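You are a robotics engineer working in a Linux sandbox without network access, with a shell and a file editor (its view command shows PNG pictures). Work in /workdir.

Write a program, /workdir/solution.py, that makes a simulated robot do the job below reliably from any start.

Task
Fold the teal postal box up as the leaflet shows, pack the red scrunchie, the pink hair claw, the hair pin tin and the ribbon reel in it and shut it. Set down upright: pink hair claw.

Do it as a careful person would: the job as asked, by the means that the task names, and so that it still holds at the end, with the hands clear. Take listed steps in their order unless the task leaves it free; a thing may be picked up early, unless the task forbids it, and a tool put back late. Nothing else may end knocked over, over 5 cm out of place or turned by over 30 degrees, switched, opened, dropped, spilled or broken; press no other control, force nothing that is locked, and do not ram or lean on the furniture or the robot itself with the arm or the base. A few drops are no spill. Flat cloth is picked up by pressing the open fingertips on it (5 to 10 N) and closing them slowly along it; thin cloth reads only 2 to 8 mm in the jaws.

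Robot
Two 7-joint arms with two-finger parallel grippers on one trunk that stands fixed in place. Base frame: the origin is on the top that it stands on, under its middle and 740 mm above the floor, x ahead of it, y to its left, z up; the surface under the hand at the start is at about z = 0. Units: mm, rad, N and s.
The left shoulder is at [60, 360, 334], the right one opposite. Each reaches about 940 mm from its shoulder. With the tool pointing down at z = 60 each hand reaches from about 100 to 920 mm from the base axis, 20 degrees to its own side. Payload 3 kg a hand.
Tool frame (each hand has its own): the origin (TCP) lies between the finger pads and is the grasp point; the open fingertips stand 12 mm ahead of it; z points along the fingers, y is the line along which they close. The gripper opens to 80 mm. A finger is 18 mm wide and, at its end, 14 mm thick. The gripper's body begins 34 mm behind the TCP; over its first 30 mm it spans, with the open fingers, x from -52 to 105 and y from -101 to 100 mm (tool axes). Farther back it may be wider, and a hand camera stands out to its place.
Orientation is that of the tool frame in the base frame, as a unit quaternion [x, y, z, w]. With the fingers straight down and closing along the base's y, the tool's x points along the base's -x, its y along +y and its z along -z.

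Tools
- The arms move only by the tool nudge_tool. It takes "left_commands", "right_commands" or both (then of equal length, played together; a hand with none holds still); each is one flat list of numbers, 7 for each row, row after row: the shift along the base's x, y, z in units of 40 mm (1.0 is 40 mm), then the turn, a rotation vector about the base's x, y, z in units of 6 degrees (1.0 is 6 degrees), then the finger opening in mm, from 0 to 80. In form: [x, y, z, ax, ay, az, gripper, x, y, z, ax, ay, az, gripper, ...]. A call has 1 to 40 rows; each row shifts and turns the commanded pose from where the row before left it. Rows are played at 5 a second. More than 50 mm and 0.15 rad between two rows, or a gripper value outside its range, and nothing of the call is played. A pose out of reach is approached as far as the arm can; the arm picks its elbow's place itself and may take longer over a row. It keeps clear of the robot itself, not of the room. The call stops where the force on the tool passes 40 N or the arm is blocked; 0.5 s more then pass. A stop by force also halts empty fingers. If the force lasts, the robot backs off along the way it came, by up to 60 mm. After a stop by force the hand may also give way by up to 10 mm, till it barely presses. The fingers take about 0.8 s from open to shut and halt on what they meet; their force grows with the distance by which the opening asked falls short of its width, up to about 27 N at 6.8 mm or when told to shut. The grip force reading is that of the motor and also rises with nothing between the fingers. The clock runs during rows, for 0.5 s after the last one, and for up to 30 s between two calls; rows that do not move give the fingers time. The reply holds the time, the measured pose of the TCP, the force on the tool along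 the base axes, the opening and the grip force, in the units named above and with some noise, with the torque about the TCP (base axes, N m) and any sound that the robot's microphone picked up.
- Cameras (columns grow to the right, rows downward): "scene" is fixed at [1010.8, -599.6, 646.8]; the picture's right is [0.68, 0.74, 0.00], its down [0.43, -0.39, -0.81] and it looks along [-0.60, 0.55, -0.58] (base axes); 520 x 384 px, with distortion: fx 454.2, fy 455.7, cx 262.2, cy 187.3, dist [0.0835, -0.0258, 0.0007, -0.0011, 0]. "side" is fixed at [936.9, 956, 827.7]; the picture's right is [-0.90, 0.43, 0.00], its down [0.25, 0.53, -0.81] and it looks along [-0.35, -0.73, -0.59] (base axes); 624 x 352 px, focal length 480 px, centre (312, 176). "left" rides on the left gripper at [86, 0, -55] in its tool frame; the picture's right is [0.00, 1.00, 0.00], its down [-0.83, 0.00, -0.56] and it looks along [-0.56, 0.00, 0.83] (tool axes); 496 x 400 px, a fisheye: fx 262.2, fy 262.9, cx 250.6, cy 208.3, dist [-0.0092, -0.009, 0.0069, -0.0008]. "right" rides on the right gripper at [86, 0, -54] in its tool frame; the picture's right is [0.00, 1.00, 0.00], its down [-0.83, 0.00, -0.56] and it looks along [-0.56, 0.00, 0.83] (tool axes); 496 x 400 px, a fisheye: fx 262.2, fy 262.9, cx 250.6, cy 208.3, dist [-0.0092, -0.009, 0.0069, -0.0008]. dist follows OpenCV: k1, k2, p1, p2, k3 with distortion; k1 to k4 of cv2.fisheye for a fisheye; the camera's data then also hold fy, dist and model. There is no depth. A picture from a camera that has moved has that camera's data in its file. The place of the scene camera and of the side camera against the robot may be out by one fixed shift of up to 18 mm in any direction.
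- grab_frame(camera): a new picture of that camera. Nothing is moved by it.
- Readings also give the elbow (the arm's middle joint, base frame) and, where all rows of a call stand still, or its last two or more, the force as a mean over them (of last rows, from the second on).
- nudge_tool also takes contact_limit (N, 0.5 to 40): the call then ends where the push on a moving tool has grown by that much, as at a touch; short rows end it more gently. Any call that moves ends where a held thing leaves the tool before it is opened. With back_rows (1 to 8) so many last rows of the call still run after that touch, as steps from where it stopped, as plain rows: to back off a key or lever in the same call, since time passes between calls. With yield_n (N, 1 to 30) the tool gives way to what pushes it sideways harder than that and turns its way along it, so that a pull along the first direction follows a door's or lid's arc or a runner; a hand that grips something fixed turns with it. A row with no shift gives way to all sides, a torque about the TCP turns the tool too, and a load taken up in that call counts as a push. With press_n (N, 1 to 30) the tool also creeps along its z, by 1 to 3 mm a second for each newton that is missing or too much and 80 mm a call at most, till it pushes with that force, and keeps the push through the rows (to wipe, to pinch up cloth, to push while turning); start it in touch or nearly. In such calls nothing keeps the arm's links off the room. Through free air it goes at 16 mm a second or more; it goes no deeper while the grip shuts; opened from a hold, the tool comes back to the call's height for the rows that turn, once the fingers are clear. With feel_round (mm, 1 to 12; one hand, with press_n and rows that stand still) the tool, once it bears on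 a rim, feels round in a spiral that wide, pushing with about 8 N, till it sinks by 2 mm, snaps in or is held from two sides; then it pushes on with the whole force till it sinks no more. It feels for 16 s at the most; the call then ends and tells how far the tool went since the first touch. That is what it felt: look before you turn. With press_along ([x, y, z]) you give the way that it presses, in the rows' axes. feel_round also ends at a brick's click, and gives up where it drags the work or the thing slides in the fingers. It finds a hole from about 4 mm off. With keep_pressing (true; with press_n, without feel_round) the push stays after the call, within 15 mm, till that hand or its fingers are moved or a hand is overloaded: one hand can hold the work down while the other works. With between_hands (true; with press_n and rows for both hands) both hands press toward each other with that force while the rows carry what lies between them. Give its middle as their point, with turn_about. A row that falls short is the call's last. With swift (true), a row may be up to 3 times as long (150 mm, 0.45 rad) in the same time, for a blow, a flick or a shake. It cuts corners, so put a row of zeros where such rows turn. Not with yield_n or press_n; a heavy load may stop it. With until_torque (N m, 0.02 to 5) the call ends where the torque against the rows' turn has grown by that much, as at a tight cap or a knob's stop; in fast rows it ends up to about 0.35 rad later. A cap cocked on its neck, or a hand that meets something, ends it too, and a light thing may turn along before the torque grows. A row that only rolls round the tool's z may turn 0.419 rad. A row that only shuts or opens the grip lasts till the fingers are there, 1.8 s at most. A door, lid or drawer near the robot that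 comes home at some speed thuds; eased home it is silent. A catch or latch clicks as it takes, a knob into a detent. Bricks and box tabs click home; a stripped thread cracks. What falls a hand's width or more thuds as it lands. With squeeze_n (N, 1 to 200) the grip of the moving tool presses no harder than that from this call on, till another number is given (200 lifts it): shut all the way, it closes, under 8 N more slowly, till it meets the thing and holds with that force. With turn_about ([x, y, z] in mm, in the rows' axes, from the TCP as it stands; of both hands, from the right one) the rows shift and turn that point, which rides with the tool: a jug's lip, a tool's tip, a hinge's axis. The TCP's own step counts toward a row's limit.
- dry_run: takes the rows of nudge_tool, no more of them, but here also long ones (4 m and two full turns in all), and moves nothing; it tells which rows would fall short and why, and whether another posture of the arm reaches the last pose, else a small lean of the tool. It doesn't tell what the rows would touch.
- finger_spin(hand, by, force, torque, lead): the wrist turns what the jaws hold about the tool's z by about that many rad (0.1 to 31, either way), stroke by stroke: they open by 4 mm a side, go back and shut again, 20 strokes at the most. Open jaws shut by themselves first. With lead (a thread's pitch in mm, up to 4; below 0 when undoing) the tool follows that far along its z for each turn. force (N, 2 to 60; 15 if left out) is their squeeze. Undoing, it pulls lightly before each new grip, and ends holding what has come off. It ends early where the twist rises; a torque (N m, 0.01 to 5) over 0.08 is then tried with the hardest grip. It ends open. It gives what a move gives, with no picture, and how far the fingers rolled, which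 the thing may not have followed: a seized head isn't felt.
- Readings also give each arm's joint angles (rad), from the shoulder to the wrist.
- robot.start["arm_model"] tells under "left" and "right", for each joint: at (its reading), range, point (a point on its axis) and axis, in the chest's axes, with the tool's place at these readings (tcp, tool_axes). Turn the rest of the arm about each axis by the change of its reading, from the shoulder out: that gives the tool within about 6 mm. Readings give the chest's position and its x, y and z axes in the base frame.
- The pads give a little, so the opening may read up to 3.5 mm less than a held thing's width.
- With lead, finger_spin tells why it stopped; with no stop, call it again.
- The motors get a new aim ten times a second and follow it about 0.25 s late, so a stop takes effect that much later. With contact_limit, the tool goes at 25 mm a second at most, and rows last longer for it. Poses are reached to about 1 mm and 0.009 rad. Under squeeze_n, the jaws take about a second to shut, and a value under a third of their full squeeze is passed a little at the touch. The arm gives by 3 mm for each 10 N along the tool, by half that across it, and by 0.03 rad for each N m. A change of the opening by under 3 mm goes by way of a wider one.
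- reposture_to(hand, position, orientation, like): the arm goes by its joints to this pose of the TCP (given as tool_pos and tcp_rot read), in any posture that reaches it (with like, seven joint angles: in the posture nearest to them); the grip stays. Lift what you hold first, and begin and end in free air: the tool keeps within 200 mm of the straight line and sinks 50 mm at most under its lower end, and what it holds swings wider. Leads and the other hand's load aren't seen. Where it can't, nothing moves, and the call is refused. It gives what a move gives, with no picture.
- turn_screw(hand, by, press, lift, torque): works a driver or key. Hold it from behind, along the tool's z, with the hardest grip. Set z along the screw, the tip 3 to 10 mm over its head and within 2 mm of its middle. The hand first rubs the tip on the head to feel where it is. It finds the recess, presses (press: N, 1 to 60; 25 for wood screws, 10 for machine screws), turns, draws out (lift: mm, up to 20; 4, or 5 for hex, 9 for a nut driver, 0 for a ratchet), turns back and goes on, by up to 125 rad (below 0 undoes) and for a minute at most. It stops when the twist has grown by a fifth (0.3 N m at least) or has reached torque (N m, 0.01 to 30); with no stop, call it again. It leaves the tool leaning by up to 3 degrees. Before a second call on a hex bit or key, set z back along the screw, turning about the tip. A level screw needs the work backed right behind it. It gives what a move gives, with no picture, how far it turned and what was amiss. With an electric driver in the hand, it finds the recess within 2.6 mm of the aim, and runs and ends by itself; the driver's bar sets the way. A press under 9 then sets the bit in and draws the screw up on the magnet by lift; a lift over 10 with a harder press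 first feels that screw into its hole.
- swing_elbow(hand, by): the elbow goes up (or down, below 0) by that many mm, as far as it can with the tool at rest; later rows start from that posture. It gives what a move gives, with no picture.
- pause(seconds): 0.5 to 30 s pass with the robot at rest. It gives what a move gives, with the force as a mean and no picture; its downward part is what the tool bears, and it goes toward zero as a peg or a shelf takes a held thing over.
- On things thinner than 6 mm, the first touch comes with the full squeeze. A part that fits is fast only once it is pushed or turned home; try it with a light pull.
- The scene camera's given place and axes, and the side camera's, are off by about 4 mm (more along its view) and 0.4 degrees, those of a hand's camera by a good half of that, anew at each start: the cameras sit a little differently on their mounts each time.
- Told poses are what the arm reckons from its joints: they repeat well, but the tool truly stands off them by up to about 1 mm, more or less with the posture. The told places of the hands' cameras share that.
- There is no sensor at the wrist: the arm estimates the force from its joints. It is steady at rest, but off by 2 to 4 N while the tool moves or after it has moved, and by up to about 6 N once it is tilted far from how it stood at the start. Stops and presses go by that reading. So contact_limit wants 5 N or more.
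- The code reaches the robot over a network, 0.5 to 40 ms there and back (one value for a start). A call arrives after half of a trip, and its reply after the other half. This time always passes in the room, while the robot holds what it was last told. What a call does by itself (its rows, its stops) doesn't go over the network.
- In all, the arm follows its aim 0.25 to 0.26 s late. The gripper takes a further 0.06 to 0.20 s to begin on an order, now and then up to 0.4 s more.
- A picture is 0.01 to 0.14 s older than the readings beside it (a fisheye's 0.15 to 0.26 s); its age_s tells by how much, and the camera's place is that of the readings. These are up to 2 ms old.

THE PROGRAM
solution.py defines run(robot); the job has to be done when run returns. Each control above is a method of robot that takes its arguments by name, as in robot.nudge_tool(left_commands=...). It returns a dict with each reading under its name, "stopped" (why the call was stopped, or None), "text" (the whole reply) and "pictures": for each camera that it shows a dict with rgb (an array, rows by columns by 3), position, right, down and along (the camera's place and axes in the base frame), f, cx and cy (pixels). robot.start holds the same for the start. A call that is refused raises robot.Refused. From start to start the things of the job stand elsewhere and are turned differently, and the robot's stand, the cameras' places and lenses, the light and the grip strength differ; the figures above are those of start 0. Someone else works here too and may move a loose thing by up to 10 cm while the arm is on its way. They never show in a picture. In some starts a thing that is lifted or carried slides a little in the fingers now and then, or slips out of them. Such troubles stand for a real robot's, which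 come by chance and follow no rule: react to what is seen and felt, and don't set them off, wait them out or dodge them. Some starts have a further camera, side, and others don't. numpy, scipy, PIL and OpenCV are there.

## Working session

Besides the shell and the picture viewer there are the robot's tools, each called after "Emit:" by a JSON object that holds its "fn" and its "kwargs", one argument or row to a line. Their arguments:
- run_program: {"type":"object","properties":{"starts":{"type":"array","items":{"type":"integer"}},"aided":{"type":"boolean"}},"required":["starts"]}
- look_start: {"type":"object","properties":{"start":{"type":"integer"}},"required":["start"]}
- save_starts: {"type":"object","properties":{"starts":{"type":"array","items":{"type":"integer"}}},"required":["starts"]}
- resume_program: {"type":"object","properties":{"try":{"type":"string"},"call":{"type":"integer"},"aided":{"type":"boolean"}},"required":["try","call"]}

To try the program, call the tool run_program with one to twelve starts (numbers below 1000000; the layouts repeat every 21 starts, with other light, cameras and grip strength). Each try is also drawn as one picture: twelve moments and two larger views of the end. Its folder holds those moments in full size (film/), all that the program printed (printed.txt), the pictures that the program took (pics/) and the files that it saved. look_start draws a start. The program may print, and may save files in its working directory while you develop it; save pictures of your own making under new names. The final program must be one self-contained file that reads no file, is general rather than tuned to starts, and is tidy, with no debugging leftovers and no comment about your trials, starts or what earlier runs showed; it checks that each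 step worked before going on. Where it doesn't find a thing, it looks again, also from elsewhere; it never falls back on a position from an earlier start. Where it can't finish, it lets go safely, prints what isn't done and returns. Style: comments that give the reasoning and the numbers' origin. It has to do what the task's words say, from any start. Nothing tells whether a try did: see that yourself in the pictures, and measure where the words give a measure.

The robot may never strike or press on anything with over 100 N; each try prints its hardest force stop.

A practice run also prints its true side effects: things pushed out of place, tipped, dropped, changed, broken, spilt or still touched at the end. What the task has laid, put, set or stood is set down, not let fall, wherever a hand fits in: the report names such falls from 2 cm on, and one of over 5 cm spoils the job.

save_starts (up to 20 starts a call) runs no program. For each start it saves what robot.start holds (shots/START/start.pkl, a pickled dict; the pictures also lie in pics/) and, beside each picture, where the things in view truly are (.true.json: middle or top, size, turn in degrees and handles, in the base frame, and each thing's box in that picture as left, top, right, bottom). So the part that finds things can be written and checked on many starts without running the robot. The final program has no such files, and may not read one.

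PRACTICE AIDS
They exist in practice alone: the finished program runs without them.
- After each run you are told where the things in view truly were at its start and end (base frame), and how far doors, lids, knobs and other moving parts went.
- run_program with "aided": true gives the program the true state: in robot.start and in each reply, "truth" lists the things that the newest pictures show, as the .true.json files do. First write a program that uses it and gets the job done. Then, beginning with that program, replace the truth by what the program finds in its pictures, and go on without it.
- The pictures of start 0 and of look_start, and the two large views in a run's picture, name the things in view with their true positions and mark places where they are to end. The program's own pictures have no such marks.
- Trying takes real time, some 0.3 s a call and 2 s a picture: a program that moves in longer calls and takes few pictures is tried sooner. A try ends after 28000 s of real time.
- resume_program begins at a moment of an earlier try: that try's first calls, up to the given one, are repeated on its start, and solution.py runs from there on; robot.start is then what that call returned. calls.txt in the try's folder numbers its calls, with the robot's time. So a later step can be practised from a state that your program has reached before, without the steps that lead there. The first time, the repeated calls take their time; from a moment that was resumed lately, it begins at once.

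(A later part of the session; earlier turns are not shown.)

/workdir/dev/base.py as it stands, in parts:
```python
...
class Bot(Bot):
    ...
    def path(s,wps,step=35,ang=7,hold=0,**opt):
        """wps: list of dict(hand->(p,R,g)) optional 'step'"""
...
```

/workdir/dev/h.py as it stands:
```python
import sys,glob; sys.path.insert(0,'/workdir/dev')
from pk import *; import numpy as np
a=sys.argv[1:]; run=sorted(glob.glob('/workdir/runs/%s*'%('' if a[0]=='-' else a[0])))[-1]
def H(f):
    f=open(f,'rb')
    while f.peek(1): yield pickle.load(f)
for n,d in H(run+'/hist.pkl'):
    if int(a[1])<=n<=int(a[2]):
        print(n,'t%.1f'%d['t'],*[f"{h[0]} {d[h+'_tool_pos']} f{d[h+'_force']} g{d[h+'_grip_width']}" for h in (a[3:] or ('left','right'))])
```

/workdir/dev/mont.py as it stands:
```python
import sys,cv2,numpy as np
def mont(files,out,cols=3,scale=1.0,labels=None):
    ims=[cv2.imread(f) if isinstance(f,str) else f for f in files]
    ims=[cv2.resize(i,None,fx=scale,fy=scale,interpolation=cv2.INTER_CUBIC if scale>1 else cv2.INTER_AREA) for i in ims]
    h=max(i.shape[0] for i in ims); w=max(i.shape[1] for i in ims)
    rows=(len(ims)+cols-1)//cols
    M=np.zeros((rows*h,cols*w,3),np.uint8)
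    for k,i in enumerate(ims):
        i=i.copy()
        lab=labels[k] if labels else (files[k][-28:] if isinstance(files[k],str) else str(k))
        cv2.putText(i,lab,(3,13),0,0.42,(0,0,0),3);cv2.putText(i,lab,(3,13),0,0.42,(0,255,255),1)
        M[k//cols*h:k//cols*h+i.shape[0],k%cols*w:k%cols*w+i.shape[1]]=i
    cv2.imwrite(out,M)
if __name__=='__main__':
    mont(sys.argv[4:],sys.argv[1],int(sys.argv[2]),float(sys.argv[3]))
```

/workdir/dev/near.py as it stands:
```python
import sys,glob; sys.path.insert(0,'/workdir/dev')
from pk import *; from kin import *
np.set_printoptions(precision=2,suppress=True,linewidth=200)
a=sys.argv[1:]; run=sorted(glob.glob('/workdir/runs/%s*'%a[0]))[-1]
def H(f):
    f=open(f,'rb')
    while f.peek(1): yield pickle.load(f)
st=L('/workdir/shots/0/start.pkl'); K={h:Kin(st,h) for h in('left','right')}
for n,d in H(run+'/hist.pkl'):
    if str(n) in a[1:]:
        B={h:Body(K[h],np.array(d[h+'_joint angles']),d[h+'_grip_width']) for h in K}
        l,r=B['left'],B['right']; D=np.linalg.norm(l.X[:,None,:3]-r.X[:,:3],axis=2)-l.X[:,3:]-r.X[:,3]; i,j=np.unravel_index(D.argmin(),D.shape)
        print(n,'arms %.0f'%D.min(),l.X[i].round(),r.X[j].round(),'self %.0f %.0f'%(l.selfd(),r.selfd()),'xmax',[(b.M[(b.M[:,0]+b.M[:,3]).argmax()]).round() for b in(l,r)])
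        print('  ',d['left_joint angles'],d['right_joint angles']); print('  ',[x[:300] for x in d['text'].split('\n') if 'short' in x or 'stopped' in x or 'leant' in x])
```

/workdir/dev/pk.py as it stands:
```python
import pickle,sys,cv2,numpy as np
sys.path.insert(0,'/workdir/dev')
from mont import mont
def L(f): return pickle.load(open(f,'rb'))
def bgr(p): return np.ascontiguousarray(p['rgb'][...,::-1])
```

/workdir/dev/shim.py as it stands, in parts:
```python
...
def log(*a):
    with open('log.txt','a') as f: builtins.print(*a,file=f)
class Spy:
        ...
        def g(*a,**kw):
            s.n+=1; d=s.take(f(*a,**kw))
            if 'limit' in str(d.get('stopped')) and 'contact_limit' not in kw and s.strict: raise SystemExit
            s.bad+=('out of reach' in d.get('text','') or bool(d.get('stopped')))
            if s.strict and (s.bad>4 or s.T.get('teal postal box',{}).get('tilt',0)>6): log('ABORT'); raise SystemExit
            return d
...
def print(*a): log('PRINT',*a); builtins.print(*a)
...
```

```bash
cd /workdir && cut -c1-100 runs/092*/log.txt | head -70
```

```text
#5 t716 look:pack 0.85 box 528 -31 -4.1 err -0.2 -2.5 0.0 back 36/41 
#9 t724 ribbon reel [-116.3 -209.3] moved 3 err [-3.3  0.4] z 15.0 tilt 0 
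#13 t726 ribbon reel [-116.8 -208.5] moved 1 err [-3.8  1.3] z 15.0 tilt 0 
PRINT carrying the ribbon reel: DROP (-61, -59)
#22 t742 look:pack 0.89 box 528 -30 -3.8 err -0.0 -1.3 0.3 back 38/41 
#26 t747 ribbon reel [-62.9 -61.5] moved 2 err [-1.9 -2. ] z 14.0 tilt 0 
#29 t748 ribbon reel [-63.7 -60.8] moved 1 err [-2.7 -1.3] z 14.0 tilt 0 
DRAW
#34 t761 look:pack 0.85 box 534 -29 -3.6 err -0.3 -2.0 0.1 back 38/40 
#38 t767 ribbon reel [-57.4 -59.3] moved 13 err [-3.2 -0.8] z 14.0 tilt 0 
#41 t768 ribbon reel [-58.4 -59.3] moved 1 err [-4.2 -0.8] z 14.0 tilt 0 
DRAW
#46 t782 look:pack 0.75 box 537 -23 -4.7 err 0.8 -2.1 -0.9 back 35/39 
#50 t789 ribbon reel [-57.2 -52.3] moved 15 err [-3.1 -0.5] z 14.0 tilt 0 
#53 t790 ribbon reel [-58.3 -53.1] moved 1 err [-4.2 -1.3] z 14.0 tilt 0 
DRAW
#58 t803 look:pack 0.85 box 542 -22 -3.5 err -0.5 -1.6 -0.0 back 38/38 
#62 t808 ribbon reel [-49.8 -52. ] moved 15 err [-3.4 -0.8] z 14.0 tilt 0 
#65 t810 ribbon reel [-50.6 -51.3] moved 1 err [-4.1 -0.1] z 14.0 tilt 0 
DRAW
  STOP 68 stopped in row 5 (right hand): the force on the tool passed its limit at 40 N 
PRINT ribbon reel: stopped in row 5 (right hand): the force on the tool passed its limit at 40 N (th
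#72 t825 look:insist 0.74 box 545 -21 -4.2 err 1.5 -1.6 -0.7  
#75 t831 look:pack 0.76 box 545 -21 -4.1 err 1.0 -1.4 -0.6 back 37/38 
#79 t837 ribbon reel [-51.1 -47.9] moved 5 err [-3.6 -0.2] z 14.0 tilt 0 
#82 t839 ribbon reel [-51.3 -47.6] moved 0 err [-3.8  0.1] z 14.0 tilt 0 
DRAW
#87 t852 look:pack 0.86 box 563 -20 -1.9 err -0.3 -1.5 0.1 back 38/38 
#91 t856 ribbon reel [-40.6 -46.3] moved 31 err [-3.   0.3] z 14.0 tilt 0 
#94 t858 ribbon reel [-41.1 -46. ] moved 1 err [-3.5  0.7] z 14.0 tilt 0 
DRAW
#99 t872 look:pack 0.74 box 566 -14 -2.7 err 1.7 -1.7 -0.6 back 37/38 
#103 t879 ribbon reel [-41.2 -42.2] moved 10 err [-2.9 -0.6] z 14.0 tilt 0 
#107 t881 ribbon reel [-39.9 -43.1] moved 1 err [-1.8 -1.5] z 14.0 tilt 0 
#117 t898 ribbon reel [33.2 37.4] moved 3 err [-2.9  1.3] z 14.0 tilt 0 
#119 t901 look:pack 0.85 box 565 -15 -1.5 err 0.2 -1.7 0.1 back 39/37 
#123 t908 hair pin tin [-171.9 -301.1] moved 2 err [-1.9  1.2] z 14.0 tilt 0 
#127 t909 hair pin tin [-171.7 -300.8] moved 0 err [-1.7  1.5] z 14.0 tilt 0 
PRINT carrying the hair pin tin: DROP (61, -59)
#136 t927 look:pack 0.84 box 564 -16 -1.7 err -0.7 -2.7 -0.1 back 37/37 
#140 t933 hair pin tin [ 62.9 -56.8] moved 1 err [-2.   0.1] z 13.0 tilt 0 
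#143 t935 hair pin tin [ 61.9 -56.5] moved 1 err [-2.9  0.3] z 13.0 tilt 0 
DRAW
#148 t948 look:pack 0.84 box 564 -16 -1.7 err -0.8 -2.1 -0.1 back 38/37 
#152 t953 hair pin tin [ 32.8 -56.4] moved 29 err [-2.1 -1. ] z 13.0 tilt 0 
#155 t954 hair pin tin [ 32.7 -55.8] moved 1 err [-2.2 -0.5] z 13.0 tilt 0 
#165 t970 hair pin tin [-36.9  35.6] moved 1 err [-2.1 -0. ] z 13.0 tilt 0 
#167 t974 look:pack 0.83 box 564 -16 -1.7 err -0.4 -2.6 -0.2 back 37/37 
#171 t980 red scrunchie [ -69.7 -231.7] moved 2 err [-1.5  0.2] z 14.0 tilt None 
#175 t982 red scrunchie [ -69.3 -230.9] moved 1 err [-1.1  1. ] z 14.0 tilt None 
#185 t1000 red scrunchie [ 34.6 -36.9] moved 2 err [-2.5 -0.1] z 12.0 tilt None 
#187 t1003 look:pack 0.82 box 564 -16 -1.8 err -0.3 -2.2 -0.2 back 37/37 
#191 t1011 pink hair claw [ -79.5 -312.6] moved 1 err [-0.8  1.2] z 19.0 tilt 0 2
#195 t1013 pink hair claw [ -80.7 -312.6] moved 1 err [-2.   1.3] z 19.0 tilt 0 3
PRINT carrying the pink hair claw: DROP (0, -100)
#204 t1029 look:pack 0.87 box 564 -15 -1.6 err 0.2 -1.3 0.2 back 37/37 
#208 t1034 pink hair claw [ -63. -162.] moved 87 err [-5.3  6.3] z 21.0 tilt 16 19
#212 t1038 pink hair claw [  -7.2 -143. ] moved 59 err [-1.  -2.3] z 15.0 tilt 0 -4
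#215 t1040 pink hair claw [  -6.9 -141.2] moved 2 err [-0.6 -0.5] z 15.0 tilt 0 2
#219 t1042 pink hair claw [  -7.6 -142.2] moved 1 err [-1.3 -1.5] z 15.0 tilt 0 1
PRINT carrying the pink hair claw: DROP (0, -86)
  STOP 227 stopped in row 15 (right hand): the force on the tool changed by as much as was asked; th
PRINT carrying the pink hair claw: stopped in row 15 (right hand): the force on the tool changed by 
#230 t1066 look:pack 0.85 box 564 -15 -2.0 err -0.5 -2.0 0.0 back 37/37 
#234 t1071 pink hair claw [  -7.4 -136.9] moved 5 err [-1.5  0. ] z 15.0 tilt 0 0
#238 t1073 pink hair claw [  -7.9 -138.5] moved 2 err [-2.  -1.6] z 15.0 tilt 0 2
  STOP 244 stopped in row 16 (right hand): the force on the tool changed by as much as was asked; th
PRINT carrying the pink hair claw: stopped in row 16 (right hand): the force on the tool changed by 
#248 t1090 pink hair claw [-37.8 -33.8] moved 2 err [-1.3  1.1] z 18.0 tilt 0 3
#249 t1090 end box 564 -13 -2.0 LS91 RS90 RFE90 LBE94 RBE93 FW89 WT89 IW90 BW37 LID9 LW95 RW92 FL79 
```

```bash
cd /workdir && sh dev/mk < tmp/body
```

```text
(no output)
```

Emit:
{"fn": "run_program", "kwargs": {
  "starts": [6,50,61,43,44,45],
  "aided": true
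}}

```text
start 6: the program ran to its end; ended at 998 s after 512 calls; force stops 4, the hardest at 40 N; side effects: none; picture: runs/093_start6/film.png
truly, at the start (base frame, mm): teal postal box middle [65.0, -174.0, 2.0], turned -175.0 degrees; red scrunchie middle [98.0, 132.0, 14.0], its own corners [[76.0, 148.0, 14.0], [79.0, 112.0, 13.0], [122.0, 114.0, 13.0], [121.0, 148.0, 14.0]], 72% lying open; teal postal box inside top [66.0, -176.0, 3.0], turned -175.0 degrees; pink hair claw middle [98.0, 214.0, 19.0], turned -90.0 degrees; hair pin tin middle [188.0, 214.0, 14.0], turned -90.0 degrees; ribbon reel middle [188.0, 132.0, 15.0], turned -90.0 degrees; box leaflet middle [408.0, -185.0, 133.0], turned -81.0 degrees
truly, at the end (base frame, mm): teal postal box middle [123.0, -146.0, 2.0], turned 180.0 degrees; red scrunchie middle [86.0, -182.0, 12.0], its own corners [[99.0, -157.0, 13.0], [64.0, -165.0, 13.0], [72.0, -208.0, 12.0], [105.0, -202.0, 13.0]], 73% lying open; teal postal box inside top [123.0, -148.0, 3.0], turned 180.0 degrees; pink hair claw middle [87.0, -108.0, 18.0], turned -46.0 degrees; hair pin tin middle [158.0, -108.0, 13.0], turned 176.0 degrees; ribbon reel middle [158.0, -179.0, 14.0], turned -83.0 degrees; teal postal box lid middle [123.0, -154.0, 47.0], turned to 94.4 degrees (shut 90.0, open 0.0); teal postal box left lid wing middle [209.0, -152.0, 28.0], turned to 92.1 degrees (shut 90.0, open 0.0); teal postal box wall top middle [123.0, -53.0, 51.0], turned to 89.0 degrees (shut 90.0, open 0.0); teal postal box left side middle [214.0, -147.0, 26.0], turned to 89.9 degrees (shut 90.0, open 0.0); teal postal box lid flap middle [123.0, -61.0, 24.0], turned to 85.3 degrees (shut 90.0, open 0.0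); teal postal box inner wall middle [123.0, -57.0, 27.0], turned to 90.1 degrees (shut 90.0, open 0.0); teal postal box right lid wing middle [37.0, -150.0, 28.0], turned to 93.3 degrees (shut 90.0, open 0.0); teal postal box front wall middle [123.0, -50.0, 26.0], turned to 89.4 degrees (shut 90.0, open 0.0); teal postal box right side middle [32.0, -146.0, 26.0], turned to 91.0 degrees (shut 90.0, open 0.0); teal postal box back wall middle [122.0, -244.0, 26.0], turned to 87.6 degrees (shut 90.0, open 0.0)
truly, parts that move: teal postal box left side turns from 90 (shut) to 0 (open) degrees: 0 at the start, -0.1 to 141.5 on the way, 89.9 at the end; teal postal box left back ear turns from 90 (shut) to 0 (open) degrees: 0 at the start, -14.5 to 161.9 on the way, 91.9 at the end; teal postal box left front ear turns from 90 (shut) to 0 (open) degrees: -0 at the start, -14.5 to 147.6 on the way, 89.6 at the end; teal postal box left lid wing turns from 90 (shut) to 0 (open) degrees: 0 at the start, 0 to 154.7 on the way, 92.1 at the end; teal postal box back wall turns from 90 (shut) to 0 (open) degrees: -0 at the start, -1.1 to 87.8 on the way, 87.6 at the end; teal postal box front wall turns from 90 (shut) to 0 (open) degrees: -0 at the start, -0 to 90.6 on the way, 89.4 at the end; teal postal box wall top turns from 90 (shut) to 0 (open) degrees: -0 at the start, -0.3 to 97.9 on the way, 89 at the end; teal postal box inner wall turns from 90 (shut) to 0 (open) degrees: 0 at the start, 0 to 111.2 on the way, 90.1 at the end
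raising the near side: stopped in row 3 (right hand): the force on the tool passed its limit at 40 N (the readings are from after the stop); the commanded pose is now the measured one
carrying the pink hair claw: stopped in row 16 (right hand): the force on the tool changed by as much as was asked; the commanded pose now lies on the row's line, as far along as the tool got
putting the leaflet back: the arm can: row 1 (row 1: the arm would meet the other arm; short by 32.0 mm and 0.0 rad)
putting the leaflet back: the arm can: row 1 (row 1: the arm would meet the other arm; short by 31.0 mm and 0.0 rad)
putting the leaflet back: the arm can: row 1 (row 1: the arm would meet the other arm; short by 31.0 mm and 0.0 rad)
putting the leaflet back: the arm can: row 1 (row 1: the arm would meet the other arm; short by 32.0 mm and 0.0 rad)
putting the leaflet back: the arm can: row 1 (row 1: the arm would meet the other arm; short by 32.0 mm and 0.0 rad)
putting the leaflet back: the arm can: row 1 (row 1: the arm would meet the other arm; short by 32.0 mm and 0.0 rad)
putting the leaflet back: the arm can: row 1 (row 1: the arm would meet the other arm; short by 32.0 mm and 0.0 rad)
putting the leaflet back: the arm can: row 1 (row 1: the arm would meet the other arm; short by 32.0 mm and 0.0 rad)
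FAILED putting the leaflet back did not work

start 50: the program ran to its end; ended at 800 s after 377 calls; force stops 0; side effects: none; picture: runs/093_start50/film.png
truly, at the start (base frame, mm): teal postal box middle [536.0, 65.0, 2.0], turned -48.0 degrees; red scrunchie middle [340.0, -91.0, 14.0], its own corners [[344.0, -119.0, 14.0], [368.0, -91.0, 13.0], [336.0, -62.0, 13.0], [312.0, -87.0, 14.0]], 70% lying open; teal postal box inside top [537.0, 66.0, 3.0], turned -48.0 degrees; pink hair claw middle [282.0, -149.0, 19.0], turned 45.0 degrees; hair pin tin middle [218.0, -86.0, 14.0], turned 45.0 degrees; ribbon reel middle [276.0, -28.0, 15.0], turned 45.0 degrees; teal postal box back wall middle [626.0, 146.0, 2.0], turned to -0.0 degrees (shut 90.0, open 0.0); teal postal box lid middle [713.0, 223.0, 2.0], turned to 0.0 degrees (shut 90.0, open 0.0); teal postal box left back ear middle [549.0, 232.0, 2.0], turned to 0.0 degrees (shut 90.0, open 0.0); teal postal box left lid wing middle [645.0, 305.0, 2.0], turned to 0.0 degrees (shut 90.0, open 0.0); teal postal box right lid wing middle [786.0, 146.0, 2.0], turned to 0.0 degrees (shut 90.0, open 0.0); teal postal box right back ear middle [703.0, 59.0, 2.0], turned to 0.0 degrees (shut 90.0, open 0.0); teal postal box lid flap middle [796.0, 297.0, 2.0], turned to 0.0 degrees (shut 90.0, open 0.0); teal postal box left side middle [459.0, 152.0, 2.0], turned to 0.0 degrees (shut 90.0, open 0.0); teal postal box right side middle [613.0, -22.0, 2.0], turned to -0.0 degrees (shut 90.0, open 0.0); teal postal box right front ear middle [522.0, -103.0, 2.0], turned to -0.0 degrees (shut 90.0, open 0.0)
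truly, at the end (base frame, mm): teal postal box middle [525.0, 41.0, 2.0], turned -9.0 degrees; red scrunchie middle [556.0, -5.0, 12.0], its own corners [[574.0, -26.0, 13.0], [579.0, 10.0, 13.0], [536.0, 18.0, 12.0], [530.0, -15.0, 12.0]], 71% lying open; teal postal box inside top [525.0, 43.0, 3.0], turned -9.0 degrees; pink hair claw middle [483.0, 7.0, 18.0], turned 36.0 degrees; hair pin tin middle [494.0, 80.0, 13.0], turned 61.0 degrees; ribbon reel middle [562.0, 69.0, 14.0], turned -18.0 degrees; teal postal box lid middle [526.0, 48.0, 48.0], turned to 93.5 degrees (shut 90.0, open 0.0); teal postal box wall top middle [511.0, -51.0, 51.0], turned to 79.7 degrees (shut 90.0, open 0.0); teal postal box left lid wing middle [440.0, 58.0, 29.0], turned to 93.5 degrees (shut 90.0, open 0.0); teal postal box right lid wing middle [610.0, 32.0, 29.0], turned to 94.2 degrees (shut 90.0, open 0.0); teal postal box lid flap middle [512.0, -43.0, 26.0], turned to 86.3 degrees (shut 90.0, open 0.0); teal postal box inner wall middle [511.0, -48.0, 28.0], turned to 99.3 degrees (shut 90.0, open 0.0); teal postal box left side middle [434.0, 55.0, 26.0], turned to 89.6 degrees (shut 90.0, open 0.0); teal postal box right side middle [615.0, 27.0, 26.0], turned to 90.4 degrees (shut 90.0, open 0.0); teal postal box front wall middle [510.0, -55.0, 26.0], turned to 89.5 degrees (shut 90.0, open 0.0); teal postal box back wall middle [539.0, 137.0, 26.0], turned to 87.8 degrees (shut 90.0, open 0.0)
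truly, parts that move: teal postal box back wall turns from 90 (shut) to 0 (open) degrees: -0 at the start, -2 to 87.8 on the way, 87.8 at the end; teal postal box lid turns from 90 (shut) to 0 (open) degrees: 0 at the start, -0.9 to 93.5 on the way, 93.5 at the end; teal postal box left back ear turns from 90 (shut) to 0 (open) degrees: 0 at the start, -8.2 to 162.8 on the way, 92.2 at the end; teal postal box left lid wing turns from 90 (shut) to 0 (open) degrees: 0 at the start, 0 to 156.9 on the way, 93.5 at the end; teal postal box right lid wing turns from 90 (shut) to 0 (open) degrees: 0 at the start, 0 to 158.2 on the way, 94.2 at the end; teal postal box right back ear turns from 90 (shut) to 0 (open) degrees: 0 at the start, -12.3 to 162.6 on the way, 92.6 at the end; teal postal box lid flap turns from 90 (shut) to 0 (open) degrees: 0 at the start, 0 to 135.8 on the way, 86.3 at the end; teal postal box left side turns from 90 (shut) to 0 (open) degrees: 0 at the start, 0 to 138.9 on the way, 89.6 at the end
carrying the ribbon reel: stopped in row 16 (right hand): the force on the tool changed by as much as was asked; the commanded pose now lies on the row's line, as far along as the tool got

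start 61: the program ran to its end; ended at 894 s after 401 calls; force stops 0; side effects: none; picture: runs/093_start61/film.png
truly, at the start (base frame, mm): teal postal box middle [490.0, -102.0, 2.0], turned 48.0 degrees; red scrunchie middle [670.0, -343.0, 14.0], its own corners [[698.0, -348.0, 14.0], [678.0, -317.0, 13.0], [641.0, -339.0, 13.0], [657.0, -369.0, 14.0]], 73% lying open; teal postal box inside top [489.0, -101.0, 3.0], turned 48.0 degrees; pink hair claw middle [708.0, -416.0, 19.0], turned 118.0 degrees; hair pin tin middle [628.0, -458.0, 14.0], turned 118.0 degrees; ribbon reel middle [590.0, -385.0, 15.0], turned 118.0 degrees; teal postal box right side middle [567.0, -16.0, 2.0], turned to 0.0 degrees (shut 90.0, open 0.0); teal postal box front wall middle [580.0, -183.0, 2.0], turned to -0.0 degrees (shut 90.0, open 0.0); teal postal box right front ear middle [658.0, -98.0, 2.0], turned to -0.0 degrees (shut 90.0, open 0.0); teal postal box wall top middle [601.0, -202.0, 2.0], turned to -0.0 degrees (shut 90.0, open 0.0); teal postal box inner wall middle [621.0, -220.0, 2.0], turned to 0.0 degrees (shut 90.0, open 0.0); teal postal box left side middle [412.0, -189.0, 2.0], turned to 0.0 degrees (shut 90.0, open 0.0); teal postal box back wall middle [400.0, -21.0, 2.0], turned to -0.0 degrees (shut 90.0, open 0.0); teal postal box right back ear middle [477.0, 65.0, 2.0], turned to 0.0 degrees (shut 90.0, open 0.0); teal postal box left front ear middle [504.0, -270.0, 2.0], turned to -0.0 degrees (shut 90.0, open 0.0); teal postal box left back ear middle [323.0, -108.0, 2.0], turned to 0.0 degrees (shut 90.0, open 0.0)
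truly, at the end (base frame, mm): teal postal box middle [531.0, -136.0, 2.0], turned 12.0 degrees; red scrunchie middle [578.0, -170.0, 12.0], its own corners [[589.0, -145.0, 13.0], [554.0, -155.0, 12.0], [566.0, -197.0, 12.0], [599.0, -189.0, 12.0]], 71% lying open; teal postal box inside top [531.0, -134.0, 3.0], turned 12.0 degrees; pink hair claw middle [504.0, -184.0, 18.0], turned 57.0 degrees; hair pin tin middle [488.0, -112.0, 13.0], turned -135.0 degrees; ribbon reel middle [559.0, -96.0, 14.0], turned 104.0 degrees; teal postal box lid middle [530.0, -130.0, 47.0], turned to 94.0 degrees (shut 90.0, open 0.0); teal postal box wall top middle [551.0, -227.0, 51.0], turned to 88.7 degrees (shut 90.0, open 0.0); teal postal box left lid wing middle [446.0, -150.0, 28.0], turned to 93.2 degrees (shut 90.0, open 0.0); teal postal box inner wall middle [550.0, -224.0, 27.0], turned to 90.5 degrees (shut 90.0, open 0.0); teal postal box right lid wing middle [614.0, -114.0, 28.0], turned to 93.5 degrees (shut 90.0, open 0.0); teal postal box lid flap middle [549.0, -219.0, 24.0], turned to 85.9 degrees (shut 90.0, open 0.0); teal postal box left side middle [441.0, -156.0, 26.0], turned to 89.7 degrees (shut 90.0, open 0.0); teal postal box front wall middle [552.0, -231.0, 26.0], turned to 89.4 degrees (shut 90.0, open 0.0); teal postal box right side middle [620.0, -116.0, 26.0], turned to 90.6 degrees (shut 90.0, open 0.0); teal postal box back wall middle [510.0, -41.0, 26.0], turned to 88.1 degrees (shut 90.0, open 0.0)
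truly, parts that move: teal postal box right side turns from 90 (shut) to 0 (open) degrees: 0 at the start, 0 to 136.4 on the way, 90.6 at the end; teal postal box front wall turns from 90 (shut) to 0 (open) degrees: -0 at the start, -4.2 to 90.5 on the way, 89.4 at the end; teal postal box right front ear turns from 90 (shut) to 0 (open) degrees: -0 at the start, -0.9 to 147.3 on the way, 89.6 at the end; teal postal box wall top turns from 90 (shut) to 0 (open) degrees: -0 at the start, -0.3 to 97.4 on the way, 88.7 at the end; teal postal box inner wall turns from 90 (shut) to 0 (open) degrees: 0 at the start, 0 to 109.9 on the way, 90.5 at the end; teal postal box left side turns from 90 (shut) to 0 (open) degrees: 0 at the start, -0.1 to 139.3 on the way, 89.7 at the end; teal postal box back wall turns from 90 (shut) to 0 (open) degrees: -0 at the start, -0.6 to 88.1 on the way, 88.1 at the end; teal postal box right back ear turns from 90 (shut) to 0 (open) degrees: 0 at the start, -3.9 to 160.6 on the way, 92.7 at the end
shutting the lid: the arm can: row 1 (row 1: joint 1, 2 at its end (1 is at the shoulder); short by 8.0 mm and 0.017 rad)

start 43: the program ran to its end; ended at 815 s after 386 calls; force stops 0; side effects: none; picture: runs/093_start43/film.png
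truly, at the start (base frame, mm): teal postal box middle [465.0, 89.0, 2.0], turned -25.0 degrees; red scrunchie middle [494.0, -219.0, 14.0], its own corners [[517.0, -236.0, 14.0], [514.0, -199.0, 13.0], [471.0, -201.0, 13.0], [471.0, -235.0, 14.0]], 71% lying open; teal postal box inside top [466.0, 90.0, 3.0], turned -25.0 degrees; pink hair claw middle [494.0, -301.0, 19.0], turned 89.0 degrees; hair pin tin middle [404.0, -300.0, 14.0], turned 89.0 degrees; ribbon reel middle [404.0, -218.0, 15.0], turned 89.0 degrees; order tray middle [449.0, -260.0, 6.0], turned 89.0 degrees; teal postal box right front ear middle [519.0, -71.0, 2.0], turned to -0.0 degrees (shut 90.0, open 0.0); teal postal box right side middle [571.0, 40.0, 2.0], turned to 0.0 degrees (shut 90.0, open 0.0); teal postal box front wall middle [414.0, -21.0, 2.0], turned to -0.0 degrees (shut 90.0, open 0.0); teal postal box wall top middle [402.0, -47.0, 2.0], turned to -0.0 degrees (shut 90.0, open 0.0); teal postal box inner wall middle [391.0, -71.0, 2.0], turned to 0.0 degrees (shut 90.0, open 0.0); teal postal box right back ear middle [621.0, 149.0, 2.0], turned to 0.0 degrees (shut 90.0, open 0.0); teal postal box back wall middle [516.0, 199.0, 2.0], turned to -0.0 degrees (shut 90.0, open 0.0); teal postal box left front ear middle [308.0, 27.0, 2.0], turned to -0.0 degrees (shut 90.0, open 0.0); teal postal box left side middle [360.0, 138.0, 2.0], turned to 0.0 degrees (shut 90.0, open 0.0)
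truly, at the end (base frame, mm): teal postal box middle [509.0, -8.0, 2.0], turned 2.0 degrees; red scrunchie middle [547.0, -48.0, 12.0], its own corners [[570.0, -33.0, 13.0], [535.0, -23.0, 12.0], [523.0, -65.0, 12.0], [555.0, -76.0, 12.0]], 70% lying open; teal postal box inside top [509.0, -6.0, 3.0], turned 2.0 degrees; pink hair claw middle [477.0, -48.0, 18.0], turned 47.0 degrees; hair pin tin middle [471.0, 24.0, 13.0], turned 176.0 degrees; ribbon reel middle [547.0, 28.0, 14.0], turned 76.0 degrees; teal postal box lid middle [509.0, -1.0, 47.0], turned to 93.9 degrees (shut 90.0, open 0.0); teal postal box wall top middle [512.0, -101.0, 51.0], turned to 88.1 degrees (shut 90.0, open 0.0); teal postal box left lid wing middle [423.0, -6.0, 28.0], turned to 93.1 degrees (shut 90.0, open 0.0); teal postal box right lid wing middle [595.0, -1.0, 28.0], turned to 92.3 degrees (shut 90.0, open 0.0); teal postal box inner wall middle [512.0, -97.0, 27.0], turned to 91.0 degrees (shut 90.0, open 0.0); teal postal box lid flap middle [512.0, -93.0, 24.0], turned to 86.0 degrees (shut 90.0, open 0.0); teal postal box left side middle [418.0, -10.0, 26.0], turned to 90.8 degrees (shut 90.0, open 0.0); teal postal box front wall middle [512.0, -104.0, 26.0], turned to 89.4 degrees (shut 90.0, open 0.0); teal postal box right side middle [601.0, -5.0, 26.0], turned to 89.7 degrees (shut 90.0, open 0.0); teal postal box back wall middle [506.0, 90.0, 26.0], turned to 88.1 degrees (shut 90.0, open 0.0)
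truly, parts that move: teal postal box right front ear turns from 90 (shut) to 0 (open) degrees: -0 at the start, -18.7 to 147.1 on the way, 89.6 at the end; teal postal box right side turns from 90 (shut) to 0 (open) degrees: 0 at the start, 0 to 142.8 on the way, 89.7 at the end; teal postal box front wall turns from 90 (shut) to 0 (open) degrees: -0 at the start, -0.1 to 90.6 on the way, 89.4 at the end; teal postal box wall top turns from 90 (shut) to 0 (open) degrees: -0 at the start, -0.3 to 97.8 on the way, 88.1 at the end; teal postal box inner wall turns from 90 (shut) to 0 (open) degrees: 0 at the start, 0 to 110.1 on the way, 91 at the end; teal postal box right back ear turns from 90 (shut) to 0 (open) degrees: 0 at the start, -18.7 to 161.6 on the way, 93 at the end; teal postal box back wall turns from 90 (shut) to 0 (open) degrees: -0 at the start, -2.3 to 88.1 on the way, 88.1 at the end; teal postal box left front ear turns from 90 (shut) to 0 (open) degrees: -0 at the start, -0.6 to 148.1 on the way, 89.6 at the end

start 44: the program ran to its end; ended at 975 s after 464 calls; force stops 0; side effects: none; picture: runs/093_start44/film.png
truly, at the start (base frame, mm): teal postal box middle [70.0, -178.0, 2.0], turned 177.0 degrees; red scrunchie middle [102.0, 140.0, 14.0], its own corners [[78.0, 154.0, 14.0], [85.0, 118.0, 13.0], [128.0, 125.0, 13.0], [123.0, 159.0, 14.0]], 71% lying open; teal postal box inside top [70.0, -179.0, 3.0], turned 177.0 degrees; pink hair claw middle [93.0, 221.0, 19.0], turned -83.0 degrees; hair pin tin middle [182.0, 232.0, 14.0], turned -83.0 degrees; ribbon reel middle [192.0, 150.0, 15.0], turned -83.0 degrees; box leaflet middle [470.0, -99.0, 133.0], turned -98.0 degrees
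truly, at the end (base frame, mm): teal postal box middle [204.0, -41.0, 2.0], turned 180.0 degrees; red scrunchie middle [169.0, -76.0, 12.0], its own corners [[183.0, -51.0, 13.0], [148.0, -59.0, 13.0], [155.0, -102.0, 12.0], [188.0, -97.0, 13.0]], 70% lying open; teal postal box inside top [204.0, -42.0, 3.0], turned 180.0 degrees; pink hair claw middle [168.0, 1.0, 18.0], turned -44.0 degrees; hair pin tin middle [240.0, -4.0, 13.0], turned -159.0 degrees; ribbon reel middle [241.0, -77.0, 14.0], turned -79.0 degrees; box leaflet middle [470.0, -97.0, 133.0], turned -98.0 degrees
truly, parts that move: teal postal box left front ear turns from 90 (shut) to 0 (open) degrees: -0 at the start, -11.4 to 147.9 on the way, 89.6 at the end; teal postal box left side turns from 90 (shut) to 0 (open) degrees: 0 at the start, -0.2 to 140 on the way, 89.7 at the end; teal postal box left back ear turns from 90 (shut) to 0 (open) degrees: 0 at the start, -11.4 to 162.7 on the way, 92.1 at the end; teal postal box back wall turns from 90 (shut) to 0 (open) degrees: -0 at the start, -0.7 to 88.4 on the way, 87.9 at the end; teal postal box front wall turns from 90 (shut) to 0 (open) degrees: -0 at the start, -2.5 to 90.6 on the way, 89.4 at the end; teal postal box wall top turns from 90 (shut) to 0 (open) degrees: -0 at the start, -0.1 to 97.6 on the way, 87.6 at the end; teal postal box inner wall turns from 90 (shut) to 0 (open) degrees: 0 at the start, 0 to 111.5 on the way, 91.5 at the end; teal postal box left lid wing turns from 90 (shut) to 0 (open) degrees: 0 at the start, 0 to 154.7 on the way, 92.1 at the end
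carrying the hair pin tin: stopped in row 16 (right hand): the force on the tool changed by as much as was asked; the commanded pose now lies on the row's line, as far along as the tool got

start 45: the program ran to its end; ended at 870 s after 413 calls; force stops 2, the hardest at 44 N; side effects: none; picture: runs/093_start45/film.png
truly, at the start (base frame, mm): teal postal box middle [458.0, 33.0, 2.0], turned -3.0 degrees; red scrunchie middle [471.0, -222.0, 14.0], its own corners [[495.0, -237.0, 14.0], [489.0, -201.0, 13.0], [445.0, -207.0, 13.0], [449.0, -241.0, 14.0]], 72% lying open; teal postal box inside top [459.0, 35.0, 3.0], turned -3.0 degrees; pink hair claw middle [478.0, -304.0, 19.0], turned 95.0 degrees; hair pin tin middle [388.0, -312.0, 14.0], turned 95.0 degrees; ribbon reel middle [381.0, -231.0, 15.0], turned 95.0 degrees; teal postal box right side middle [574.0, 27.0, 2.0], turned to 0.0 degrees (shut 90.0, open 0.0); teal postal box right front ear middle [567.0, -96.0, 2.0], turned to -0.0 degrees (shut 90.0, open 0.0); teal postal box right back ear middle [581.0, 147.0, 2.0], turned to 0.0 degrees (shut 90.0, open 0.0); teal postal box front wall middle [452.0, -88.0, 2.0], turned to -0.0 degrees (shut 90.0, open 0.0); order tray middle [429.0, -267.0, 6.0], turned 95.0 degrees; teal postal box back wall middle [465.0, 154.0, 2.0], turned to -0.0 degrees (shut 90.0, open 0.0); teal postal box wall top middle [450.0, -116.0, 2.0], turned to -0.0 degrees (shut 90.0, open 0.0); teal postal box inner wall middle [448.0, -143.0, 2.0], turned to 0.0 degrees (shut 90.0, open 0.0); teal postal box left side middle [342.0, 40.0, 2.0], turned to 0.0 degrees (shut 90.0, open 0.0); teal postal box left front ear middle [336.0,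 -82.0, 2.0], turned to -0.0 degrees (shut 90.0, open 0.0)
truly, at the end (base frame, mm): teal postal box middle [540.0, -14.0, 2.0], turned 2.0 degrees; red scrunchie middle [576.0, -57.0, 12.0], its own corners [[598.0, -40.0, 13.0], [563.0, -32.0, 12.0], [553.0, -74.0, 12.0], [585.0, -83.0, 12.0]], 71% lying open; teal postal box inside top [540.0, -12.0, 3.0], turned 2.0 degrees; pink hair claw middle [503.0, -55.0, 18.0], turned 46.0 degrees; hair pin tin middle [503.0, 19.0, 13.0], turned -178.0 degrees; ribbon reel middle [574.0, 22.0, 14.0], turned 81.0 degrees; teal postal box lid middle [540.0, -7.0, 47.0], turned to 93.8 degrees (shut 90.0, open 0.0); teal postal box wall top middle [543.0, -107.0, 51.0], turned to 80.7 degrees (shut 90.0, open 0.0); teal postal box left lid wing middle [454.0, -12.0, 28.0], turned to 93.8 degrees (shut 90.0, open 0.0); teal postal box inner wall middle [542.0, -103.0, 28.0], turned to 98.4 degrees (shut 90.0, open 0.0); teal postal box right lid wing middle [626.0, -7.0, 28.0], turned to 92.6 degrees (shut 90.0, open 0.0); teal postal box lid flap middle [542.0, -99.0, 24.0], turned to 86.0 degrees (shut 90.0, open 0.0); teal postal box left side middle [448.0, -16.0, 26.0], turned to 89.7 degrees (shut 90.0, open 0.0); teal postal box front wall middle [543.0, -110.0, 26.0], turned to 89.5 degrees (shut 90.0, open 0.0); teal postal box right side middle [631.0, -11.0, 26.0], turned to 91.3 degrees (shut 90.0, open 0.0); teal postal box back wall middle [537.0, 84.0, 26.0], turned to 88.1 degrees (shut 90.0, open 0.0)
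truly, parts that move: teal postal box right side turns from 90 (shut) to 0 (open) degrees: 0 at the start, 0 to 141.4 on the way, 91.3 at the end; teal postal box right front ear turns from 90 (shut) to 0 (open) degrees: -0 at the start, -14.3 to 147.4 on the way, 89.6 at the end; teal postal box right back ear turns from 90 (shut) to 0 (open) degrees: 0 at the start, -14.2 to 161.7 on the way, 93.1 at the end; teal postal box front wall turns from 90 (shut) to 0 (open) degrees: -0 at the start, -0.1 to 90.6 on the way, 89.5 at the end; teal postal box back wall turns from 90 (shut) to 0 (open) degrees: -0 at the start, -0.7 to 88.1 on the way, 88.1 at the end; teal postal box wall top turns from 90 (shut) to 0 (open) degrees: -0 at the start, -0.4 to 87.3 on the way, 80.7 at the end; teal postal box inner wall turns from 90 (shut) to 0 (open) degrees: 0 at the start, 0 to 124 on the way, 98.4 at the end; teal postal box left side turns from 90 (shut) to 0 (open) degrees: 0 at the start, 0 to 138 on the way, 89.7 at the end
folding the far wing: stopped in row 7 (left hand): the force on the tool passed its limit at 40 N (the readings are from after the stop); the commanded pose is now the measured one
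folding the far wing: stopped in row 7 (left hand): the force on the tool passed its limit at 44 N (the readings are from after the stop); the commanded pose is now the measured one
```

```bash
cd /workdir; cat > dev/odd <<'E'
cd /workdir/runs; r=${1:--}; [ $r = - ] && r=$(ls | tail -1 | cut -c1-3); for d in $r*; do echo "== $d"; python3 - $d/log.txt <<'P'
import sys,re,collections
C=collections.Counter(); sh=1; er=0
for l in open(sys.argv[1]):
    m=re.match(r'#(\d+) t\d+ (\w+):(\w+) (\S+) box (\S+) (\S+) (\S+)(?: err (\S+) (\S+) \S+)? (.*)',l); g=re.match(r'#(\d+) t\d+ .*?(\w+) \[.*moved (\d+)',l)
    if m and 'BAD' not in l:
        sh=min(sh,float(m[4])); er=max(er,abs(float(m[8] or 0)),abs(float(m[9] or 0)))
        if m[2]=='look': C[m[3]]+=1
    elif g and int(g[3])<15: C[g[2]]+=1
    elif re.search(r'^  elbow|would fall short|  cal |STOP.*as much as was asked|PRINT.*stopped in|lid search (8[68]|90)|click, click',l): pass
    else: print(' ',re.sub(r'out of reach, approached as far as the arm can: |stopped in |the force on the tool passed its |\|F.*','',l.strip())[:150])
N=dict(bring_blank=1,raise_side=2,fold_ears=2,tow=1,fold_wing=2,fold_flap=1,raise_back=1,pack=4,count_goods=1,is_shut=1,reel=3,tin=3,scrunchie=3,claw=3,clear_place=1)
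print('  share %.2f err %.1f extra:'%(sh,er),{k:v-N.get(k,0) for k,v in C.items() if v>N.get(k,0)})
P
done
E
sh dev/odd
```

```text
== 093_start43
  #386 t815 end real 862 box 509 -8 1.8 LS91 RS90 LFE90 RFE90 LBE94 RBE93 FW89 WT88 IW91 BW88 LID94 LW93 RW92 FL86 
  share 0.63 err 6.0 extra: {'bring_blank': 1}
== 093_start44
  #350 t771 hair pin tin [-293.4 -144.6] moved 347 err [-1.6  0.8] z 14.0 tilt 0
  #464 t974 end real 942 box 204 -41 -0.4 LS90 RS91 LFE90 RFE90 LBE92 RBE94 FW89 WT88 IW92 BW88 LID94 LW92 RW94 FL86 
  share 0.61 err 4.3 extra: {'pack': 1, 'tin': 1, 'claw': 2}
== 093_start45
  STOP 218 row 7 (left hand): limit at 40 N
  STOP 237 row 7 (left hand): limit at 44 N
  #413 t869 end real 870 box 540 -14 1.7 LS90 RS91 LFE90 RFE90 LBE94 RBE93 FW90 WT81 IW98 BW88 LID94 LW94 RW93 FL86 
  share 0.62 err 4.9 extra: {'bring_blank': 1, 'insist': 2}
== 093_start50
  #377 t799 end real 859 box 525 41 -8.7 LS90 RS90 LFE90 RFE90 LBE92 RBE93 FW90 WT80 IW99 BW88 LID94 LW94 RW94 FL86 
  share 0.62 err 3.9 extra: {'tow': 1}
== 093_start6
  STOP 98 row 3 (right hand): limit at 40 N
  STOP 121 row 3 (left hand): limit at 40 N
  STOP 123 row 2 (left hand): limit at 40 N
  TXT 126 right hand row 9 (row 9: the arm would meet the robot's body; short by 2.0 mm and 0.0 rad)
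  STOP 205 row 6 (left hand): the held thing left the tool
  STOP 297 row 8 (right hand): limit at 40 N
  TXT 464 left hand row 1 (row 1: the arm would meet the other arm; short by 17.0 mm and 0.0 rad)
  TXT 466 left hand row 1 (row 1: the arm would meet the other arm; short by 32.0 mm and 0.0 rad)
  PRINT putting the leaflet back: the arm can: row 1 (row 1: the arm would meet the other arm; short by 32.0 mm and 0.0 rad)
  TXT 467 left hand row 2 (row 2: the arm would meet the other arm; short by 4.0 mm and 0.0 rad)
  TXT 468 left hand row 1 (row 1: the arm would meet the other arm; short by 9.0 mm and 0.0 rad)
  TXT 470 left hand row 1 (row 1: the arm would meet the other arm; short by 31.0 mm and 0.0 rad)
  TXT 472 left hand row 1 (row 1: the arm would meet the other arm; short by 31.0 mm and 0.0 rad)
  PRINT putting the leaflet back: the arm can: row 1 (row 1: the arm would meet the other arm; short by 31.0 mm and 0.0 rad)
  TXT 473 left hand row 2 (row 2: the arm would meet the other arm; short by 4.0 mm and 0.0 rad)
  TXT 474 left hand row 1 (row 1: the arm would meet the other arm; short by 9.0 mm and 0.0 rad)
  TXT 476 left hand row 1 (row 1: the arm would meet the other arm; short by 31.0 mm and 0.0 rad)
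  TXT 478 left hand row 1 (row 1: the arm would meet the other arm; short by 31.0 mm and 0.0 rad)
  PRINT putting the leaflet back: the arm can: row 1 (row 1: the arm would meet the other arm; short by 31.0 mm and 0.0 rad)
  TXT 479 left hand row 2 (row 2: the arm would meet the other arm; short by 4.0 mm and 0.0 rad)
  TXT 480 left hand row 1 (row 1: the arm would meet the other arm; short by 10.0 mm and 0.0 rad)
  TXT 482 left hand row 1 (row 1: the arm would meet the other arm; short by 32.0 mm and 0.0 rad)
  TXT 484 left hand row 1 (row 1: the arm would meet the other arm; short by 32.0 mm and 0.0 rad)
  PRINT putting the leaflet back: the arm can: row 1 (row 1: the arm would meet the other arm; short by 32.0 mm and 0.0 rad)
  TXT 485 left hand row 2 (row 2: the arm would meet the other arm; short by 4.0 mm and 0.0 rad)
  TXT 486 left hand row 1 (row 1: the arm would meet the other arm; short by 10.0 mm and 0.0 rad)
  TXT 488 left hand row 1 (row 1: the arm would meet the other arm; short by 32.0 mm and 0.0 rad)
  TXT 490 left hand row 1 (row 1: the arm would meet the other arm; short by 32.0 mm and 0.0 rad)
  PRINT putting the leaflet back: the arm can: row 1 (row 1: the arm would meet the other arm; short by 32.0 mm and 0.0 rad)
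  TXT 491 left hand row 2 (row 2: the arm would meet the other arm; short by 4.0 mm and 0.0 rad)
  TXT 492 left hand row 1 (row 1: the arm would meet the other arm; short by 10.0 mm and 0.0 rad)
  TXT 494 left hand row 1 (row 1: the arm would meet the other arm; short by 32.0 mm and 0.0 rad)
  TXT 496 left hand row 1 (row 1: the arm would meet the other arm; short by 32.0 mm and 0.0 rad)
  PRINT putting the leaflet back: the arm can: row 1 (row 1: the arm would meet the other arm; short by 32.0 mm and 0.0 rad)
  TXT 497 left hand row 2 (row 2: the arm would meet the other arm; short by 4.0 mm and 0.0 rad)
  TXT 498 left hand row 1 (row 1: the arm would meet the other arm; short by 10.0 mm and 0.0 rad)
  TXT 500 left hand row 1 (row 1: the arm would meet the other arm; short by 32.0 mm and 0.0 rad)
  TXT 502 left hand row 1 (row 1: the arm would meet the other arm; short by 32.0 mm and 0.0 rad)
  PRINT putting the leaflet back: the arm can: row 1 (row 1: the arm would meet the other arm; short by 32.0 mm and 0.0 rad)
  TXT 503 left hand row 2 (row 2: the arm would meet the other arm; short by 4.0 mm and 0.0 rad)
  TXT 504 left hand row 1 (row 1: the arm would meet the other arm; short by 10.0 mm and 0.0 rad)
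  TXT 506 left hand row 1 (row 1: the arm would meet the other arm; short by 32.0 mm and 0.0 rad)
  TXT 508 left hand row 1 (row 1: the arm would meet the other arm; short by 32.0 mm and 0.0 rad)
  PRINT putting the leaflet back: the arm can: row 1 (row 1: the arm would meet the other arm; short by 32.0 mm and 0.0 rad)
  TXT 509 left hand row 2 (row 2: the arm would meet the other arm; short by 4.0 mm and 0.0 rad)
  TXT 510 left hand row 1 (row 1: the arm would meet the other arm; short by 10.0 mm and 0.0 rad)
  PRINT FAILED putting the leaflet back did not work
  #512 t998 end real 1037 box 123 -146 -0.3 LS90 RS91 LFE90 RFE90 LBE92 RBE92 FW89 WT89 IW90 BW88 LID94 LW92 RW93 FL85 
  share 0.52 err 6.0 extra: {'bring_blank': 1, 'insist': 8, 'claw': 2}
== 093_start61
  TXT 374 left hand row 14 (row 14: joint 1, 2 at its end (1 is at the shoulder); short by 6.0 mm and 0.0 rad)
  TXT 375 left hand row 1 (row 1: joint 1, 2 at its end (1 is at the shoulder); short by 8.0 mm and 0.017 rad)
  PRINT shutting the lid: the arm can: row 1 (row 1: joint 1, 2 at its end (1 is at the shoulder); short by 8.0 mm and 0.017 rad)
  #401 t894 end real 939 box 531 -136 12.6 LS90 RS91 LFE90 RFE90 LBE94 RBE93 FW89 WT89 IW90 BW88 LID94 LW93 RW94 FL86 
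  share 0.54 err 5.8 extra: {'tow': 1, 'insist': 1}
```

```bash
cd /workdir && cat > dev/ang.py <<'E'
import sys,glob,re; sys.path.insert(0,'/workdir/dev')
from pk import *
for r in sorted(glob.glob('/workdir/runs/%s*'%sys.argv[1])):
    o=[];last=None
    for f in sorted(glob.glob(r+'/s[0-9]*.pkl')):
        T=L(f)[1]; a=[T[n]['now'] if n in T else 0 for n in sys.argv[2:]]
        if last is None or max(abs(x-y) for x,y in zip(a,last))>1.5: o.append(re.search(r'/s(\d+)_',f)[1]+':'+'/'.join('%.0f'%x for x in a)); last=a
    print(r[14:],' '.join(o[1:]))
E
python3 dev/ang.py 093 'wall top' 'inner wall'; python3 dev/ang.py 088 'wall top' 'inner wall'; python3 dev/near.py 093_start6 460 462 463 464 466; python3 dev/h.py 093_start6 458 466; python3 dev/near.py 093_start61 372 373 374 375;python3 dev/h.py 093_start61 371 375 left; grep -n "tin" runs/093_start44/log.txt | cut -c1-100;  python3 dev/h.py 093_start44 334 344 right
```

```text
093_start43 140:12/11 180:89/90
093_start44 157:12/12 196:89/90 441:88/92
093_start45 140:5/19 175:84/95 313:81/98
093_start50 133:6/15 166:85/94 270:82/97 275:80/99
093_start6 190:15/8 229:90/89
093_start61 146:15/12 180:91/88 286:89/90
088_start10 188:16/6 222:88/91 354:86/93
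088_start13 134:14/9 170:90/89
088_start14 133:16/6 171:90/89
088_start29 133:6/14 171:91/88 275:89/90
088_start40 138:7/20 174:85/94 266:83/96 276:81/98 287:79/100 310:76/102 336:75/104
088_start6 194:15/7 230:89/90 397:94/85
372 arms 432 [442. 195. 324.   0.] [ 544. -283.  280.   58.] self 172 317 xmax [array([552., 242., 299.,   0.]), array([ 671., -302.,  117.,    0.])]
   [0.997, -0.52, -0.813, 2.763, 0.199, 0.536, -1.304] [-0.489, 0.588, 0.569, 2.244, 0.599, 0.616, -2.293]
   []
373 arms 111 [ 510. -116.  269.    0.] [ 544. -282.  280.   58.] self 317 317 xmax [array([620., -69., 245.,   0.]), array([ 671., -301.,  117.,    0.])]
   [2.862, -0.621, -2.128, 2.131, -0.531, 0.297, -0.342] [-0.487, 0.588, 0.569, 2.244, 0.599, 0.614, -2.293]
   []
374 arms 59 [ 568. -166.  103.    0.] [ 567. -224.  115.    0.] self 375 317 xmax [array([ 637., -144.,  150.,    0.]), array([ 671., -301.,  117.,    0.])]
   [2.855, -1.723, -1.599, 1.731, -1.763, 1.183, 0.096] [-0.487, 0.588, 0.569, 2.244, 0.599, 0.614, -2.292]
   ['left hand out of reach, approached as far as the arm can: row 14 (row 14: joint 1, 2 at its end (1 is at the shoulder); short by 6.0 mm and 0.0 rad)']
375 arms 60 [ 511. -178.  104.    0.] [ 536. -231.  115.    0.] self 375 317 xmax [array([ 637., -143.,  151.,    0.]), array([ 671., -302.,  117.,    0.])]
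   [2.855, -1.721, -1.599, 1.731, -1.763, 1.183, 0.096] [-0.489, 0.588, 0.569, 2.244, 0.599, 0.614, -2.293]
   ['left hand out of reach, approached as far as the arm can: row 1 (row 1: joint 1, 2 at its end (1 is at the shoulder); short by 8.0 mm and 0.017 rad)']
371 t815.4 l [471.6, 236.0, 257.3] f[0.6, 0.7, 0.7] g79.4
372 t817.7 l [452.8, 221.5, 259.6] f[-0.6, 1.0, -0.9] g59.5
373 t823.6 l [520.9, -89.9, 204.3] f[-1.2, 2.2, 0.0] g59.5
374 t826.9 l [536.7, -158.9, 111.7] f[-0.7, 0.0, 2.3] g59.5
375 t827.7 l [536.3, -159.1, 111.6] f[-0.4, 0.6, 1.8] g59.5
37:#327 t737 hair pin tin [-306.2 -202.9] moved 2 err [-0.6 -1.1] z 14.0 tilt 0 
38:#331 t738 hair pin tin [-306.5 -202.9] moved 0 err [-0.9 -1.1] z 14.0 tilt 0 
40:#350 t771 hair pin tin [-293.4 -144.6] moved 347 err [-1.6  0.8] z 14.0 tilt 0 
41:#354 t775 hair pin tin [-292.7 -143.5] moved 1 err [-0.9 -0.3] z 14.0 tilt 0 
43:PRINT carrying the hair pin tin: stopped in row 16 (right hand): the force on the tool changed by
44:#364 t793 hair pin tin [ 33.9 -33.2] moved 3 err [-0.1 -1.8] z 13.0 tilt 0 
334 t742.5 r [181.6, 230.4, 25.6] f[-0.6, 0.8, -1.4] g64.1
335 t744.4 r [181.7, 230.4, 25.6] f[-0.8, 0.9, -1.4] g0.0
336 t749.9 r [524.0, 62.5, 85.1] f[-2.8, 1.4, 0.6] g0.0
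337 t753.6 r [523.9, 62.5, 24.3] f[-1.0, 0.3, 1.7] g0.0
338 t755.9 r [524.4, 63.2, 85.6] f[1.4, 0.4, 1.9] g55.2
339 t759.4 r [489.2, -9.7, 262.8] f[-1.8, 0.8, 0.9] g79.9
341 t762.7 r [489.1, -9.5, 262.6] f[-1.2, 1.0, 0.6] g79.9
343 t765.2 r [524.9, 99.5, 150.0] f[-1.6, 0.9, -0.9] g79.9
```

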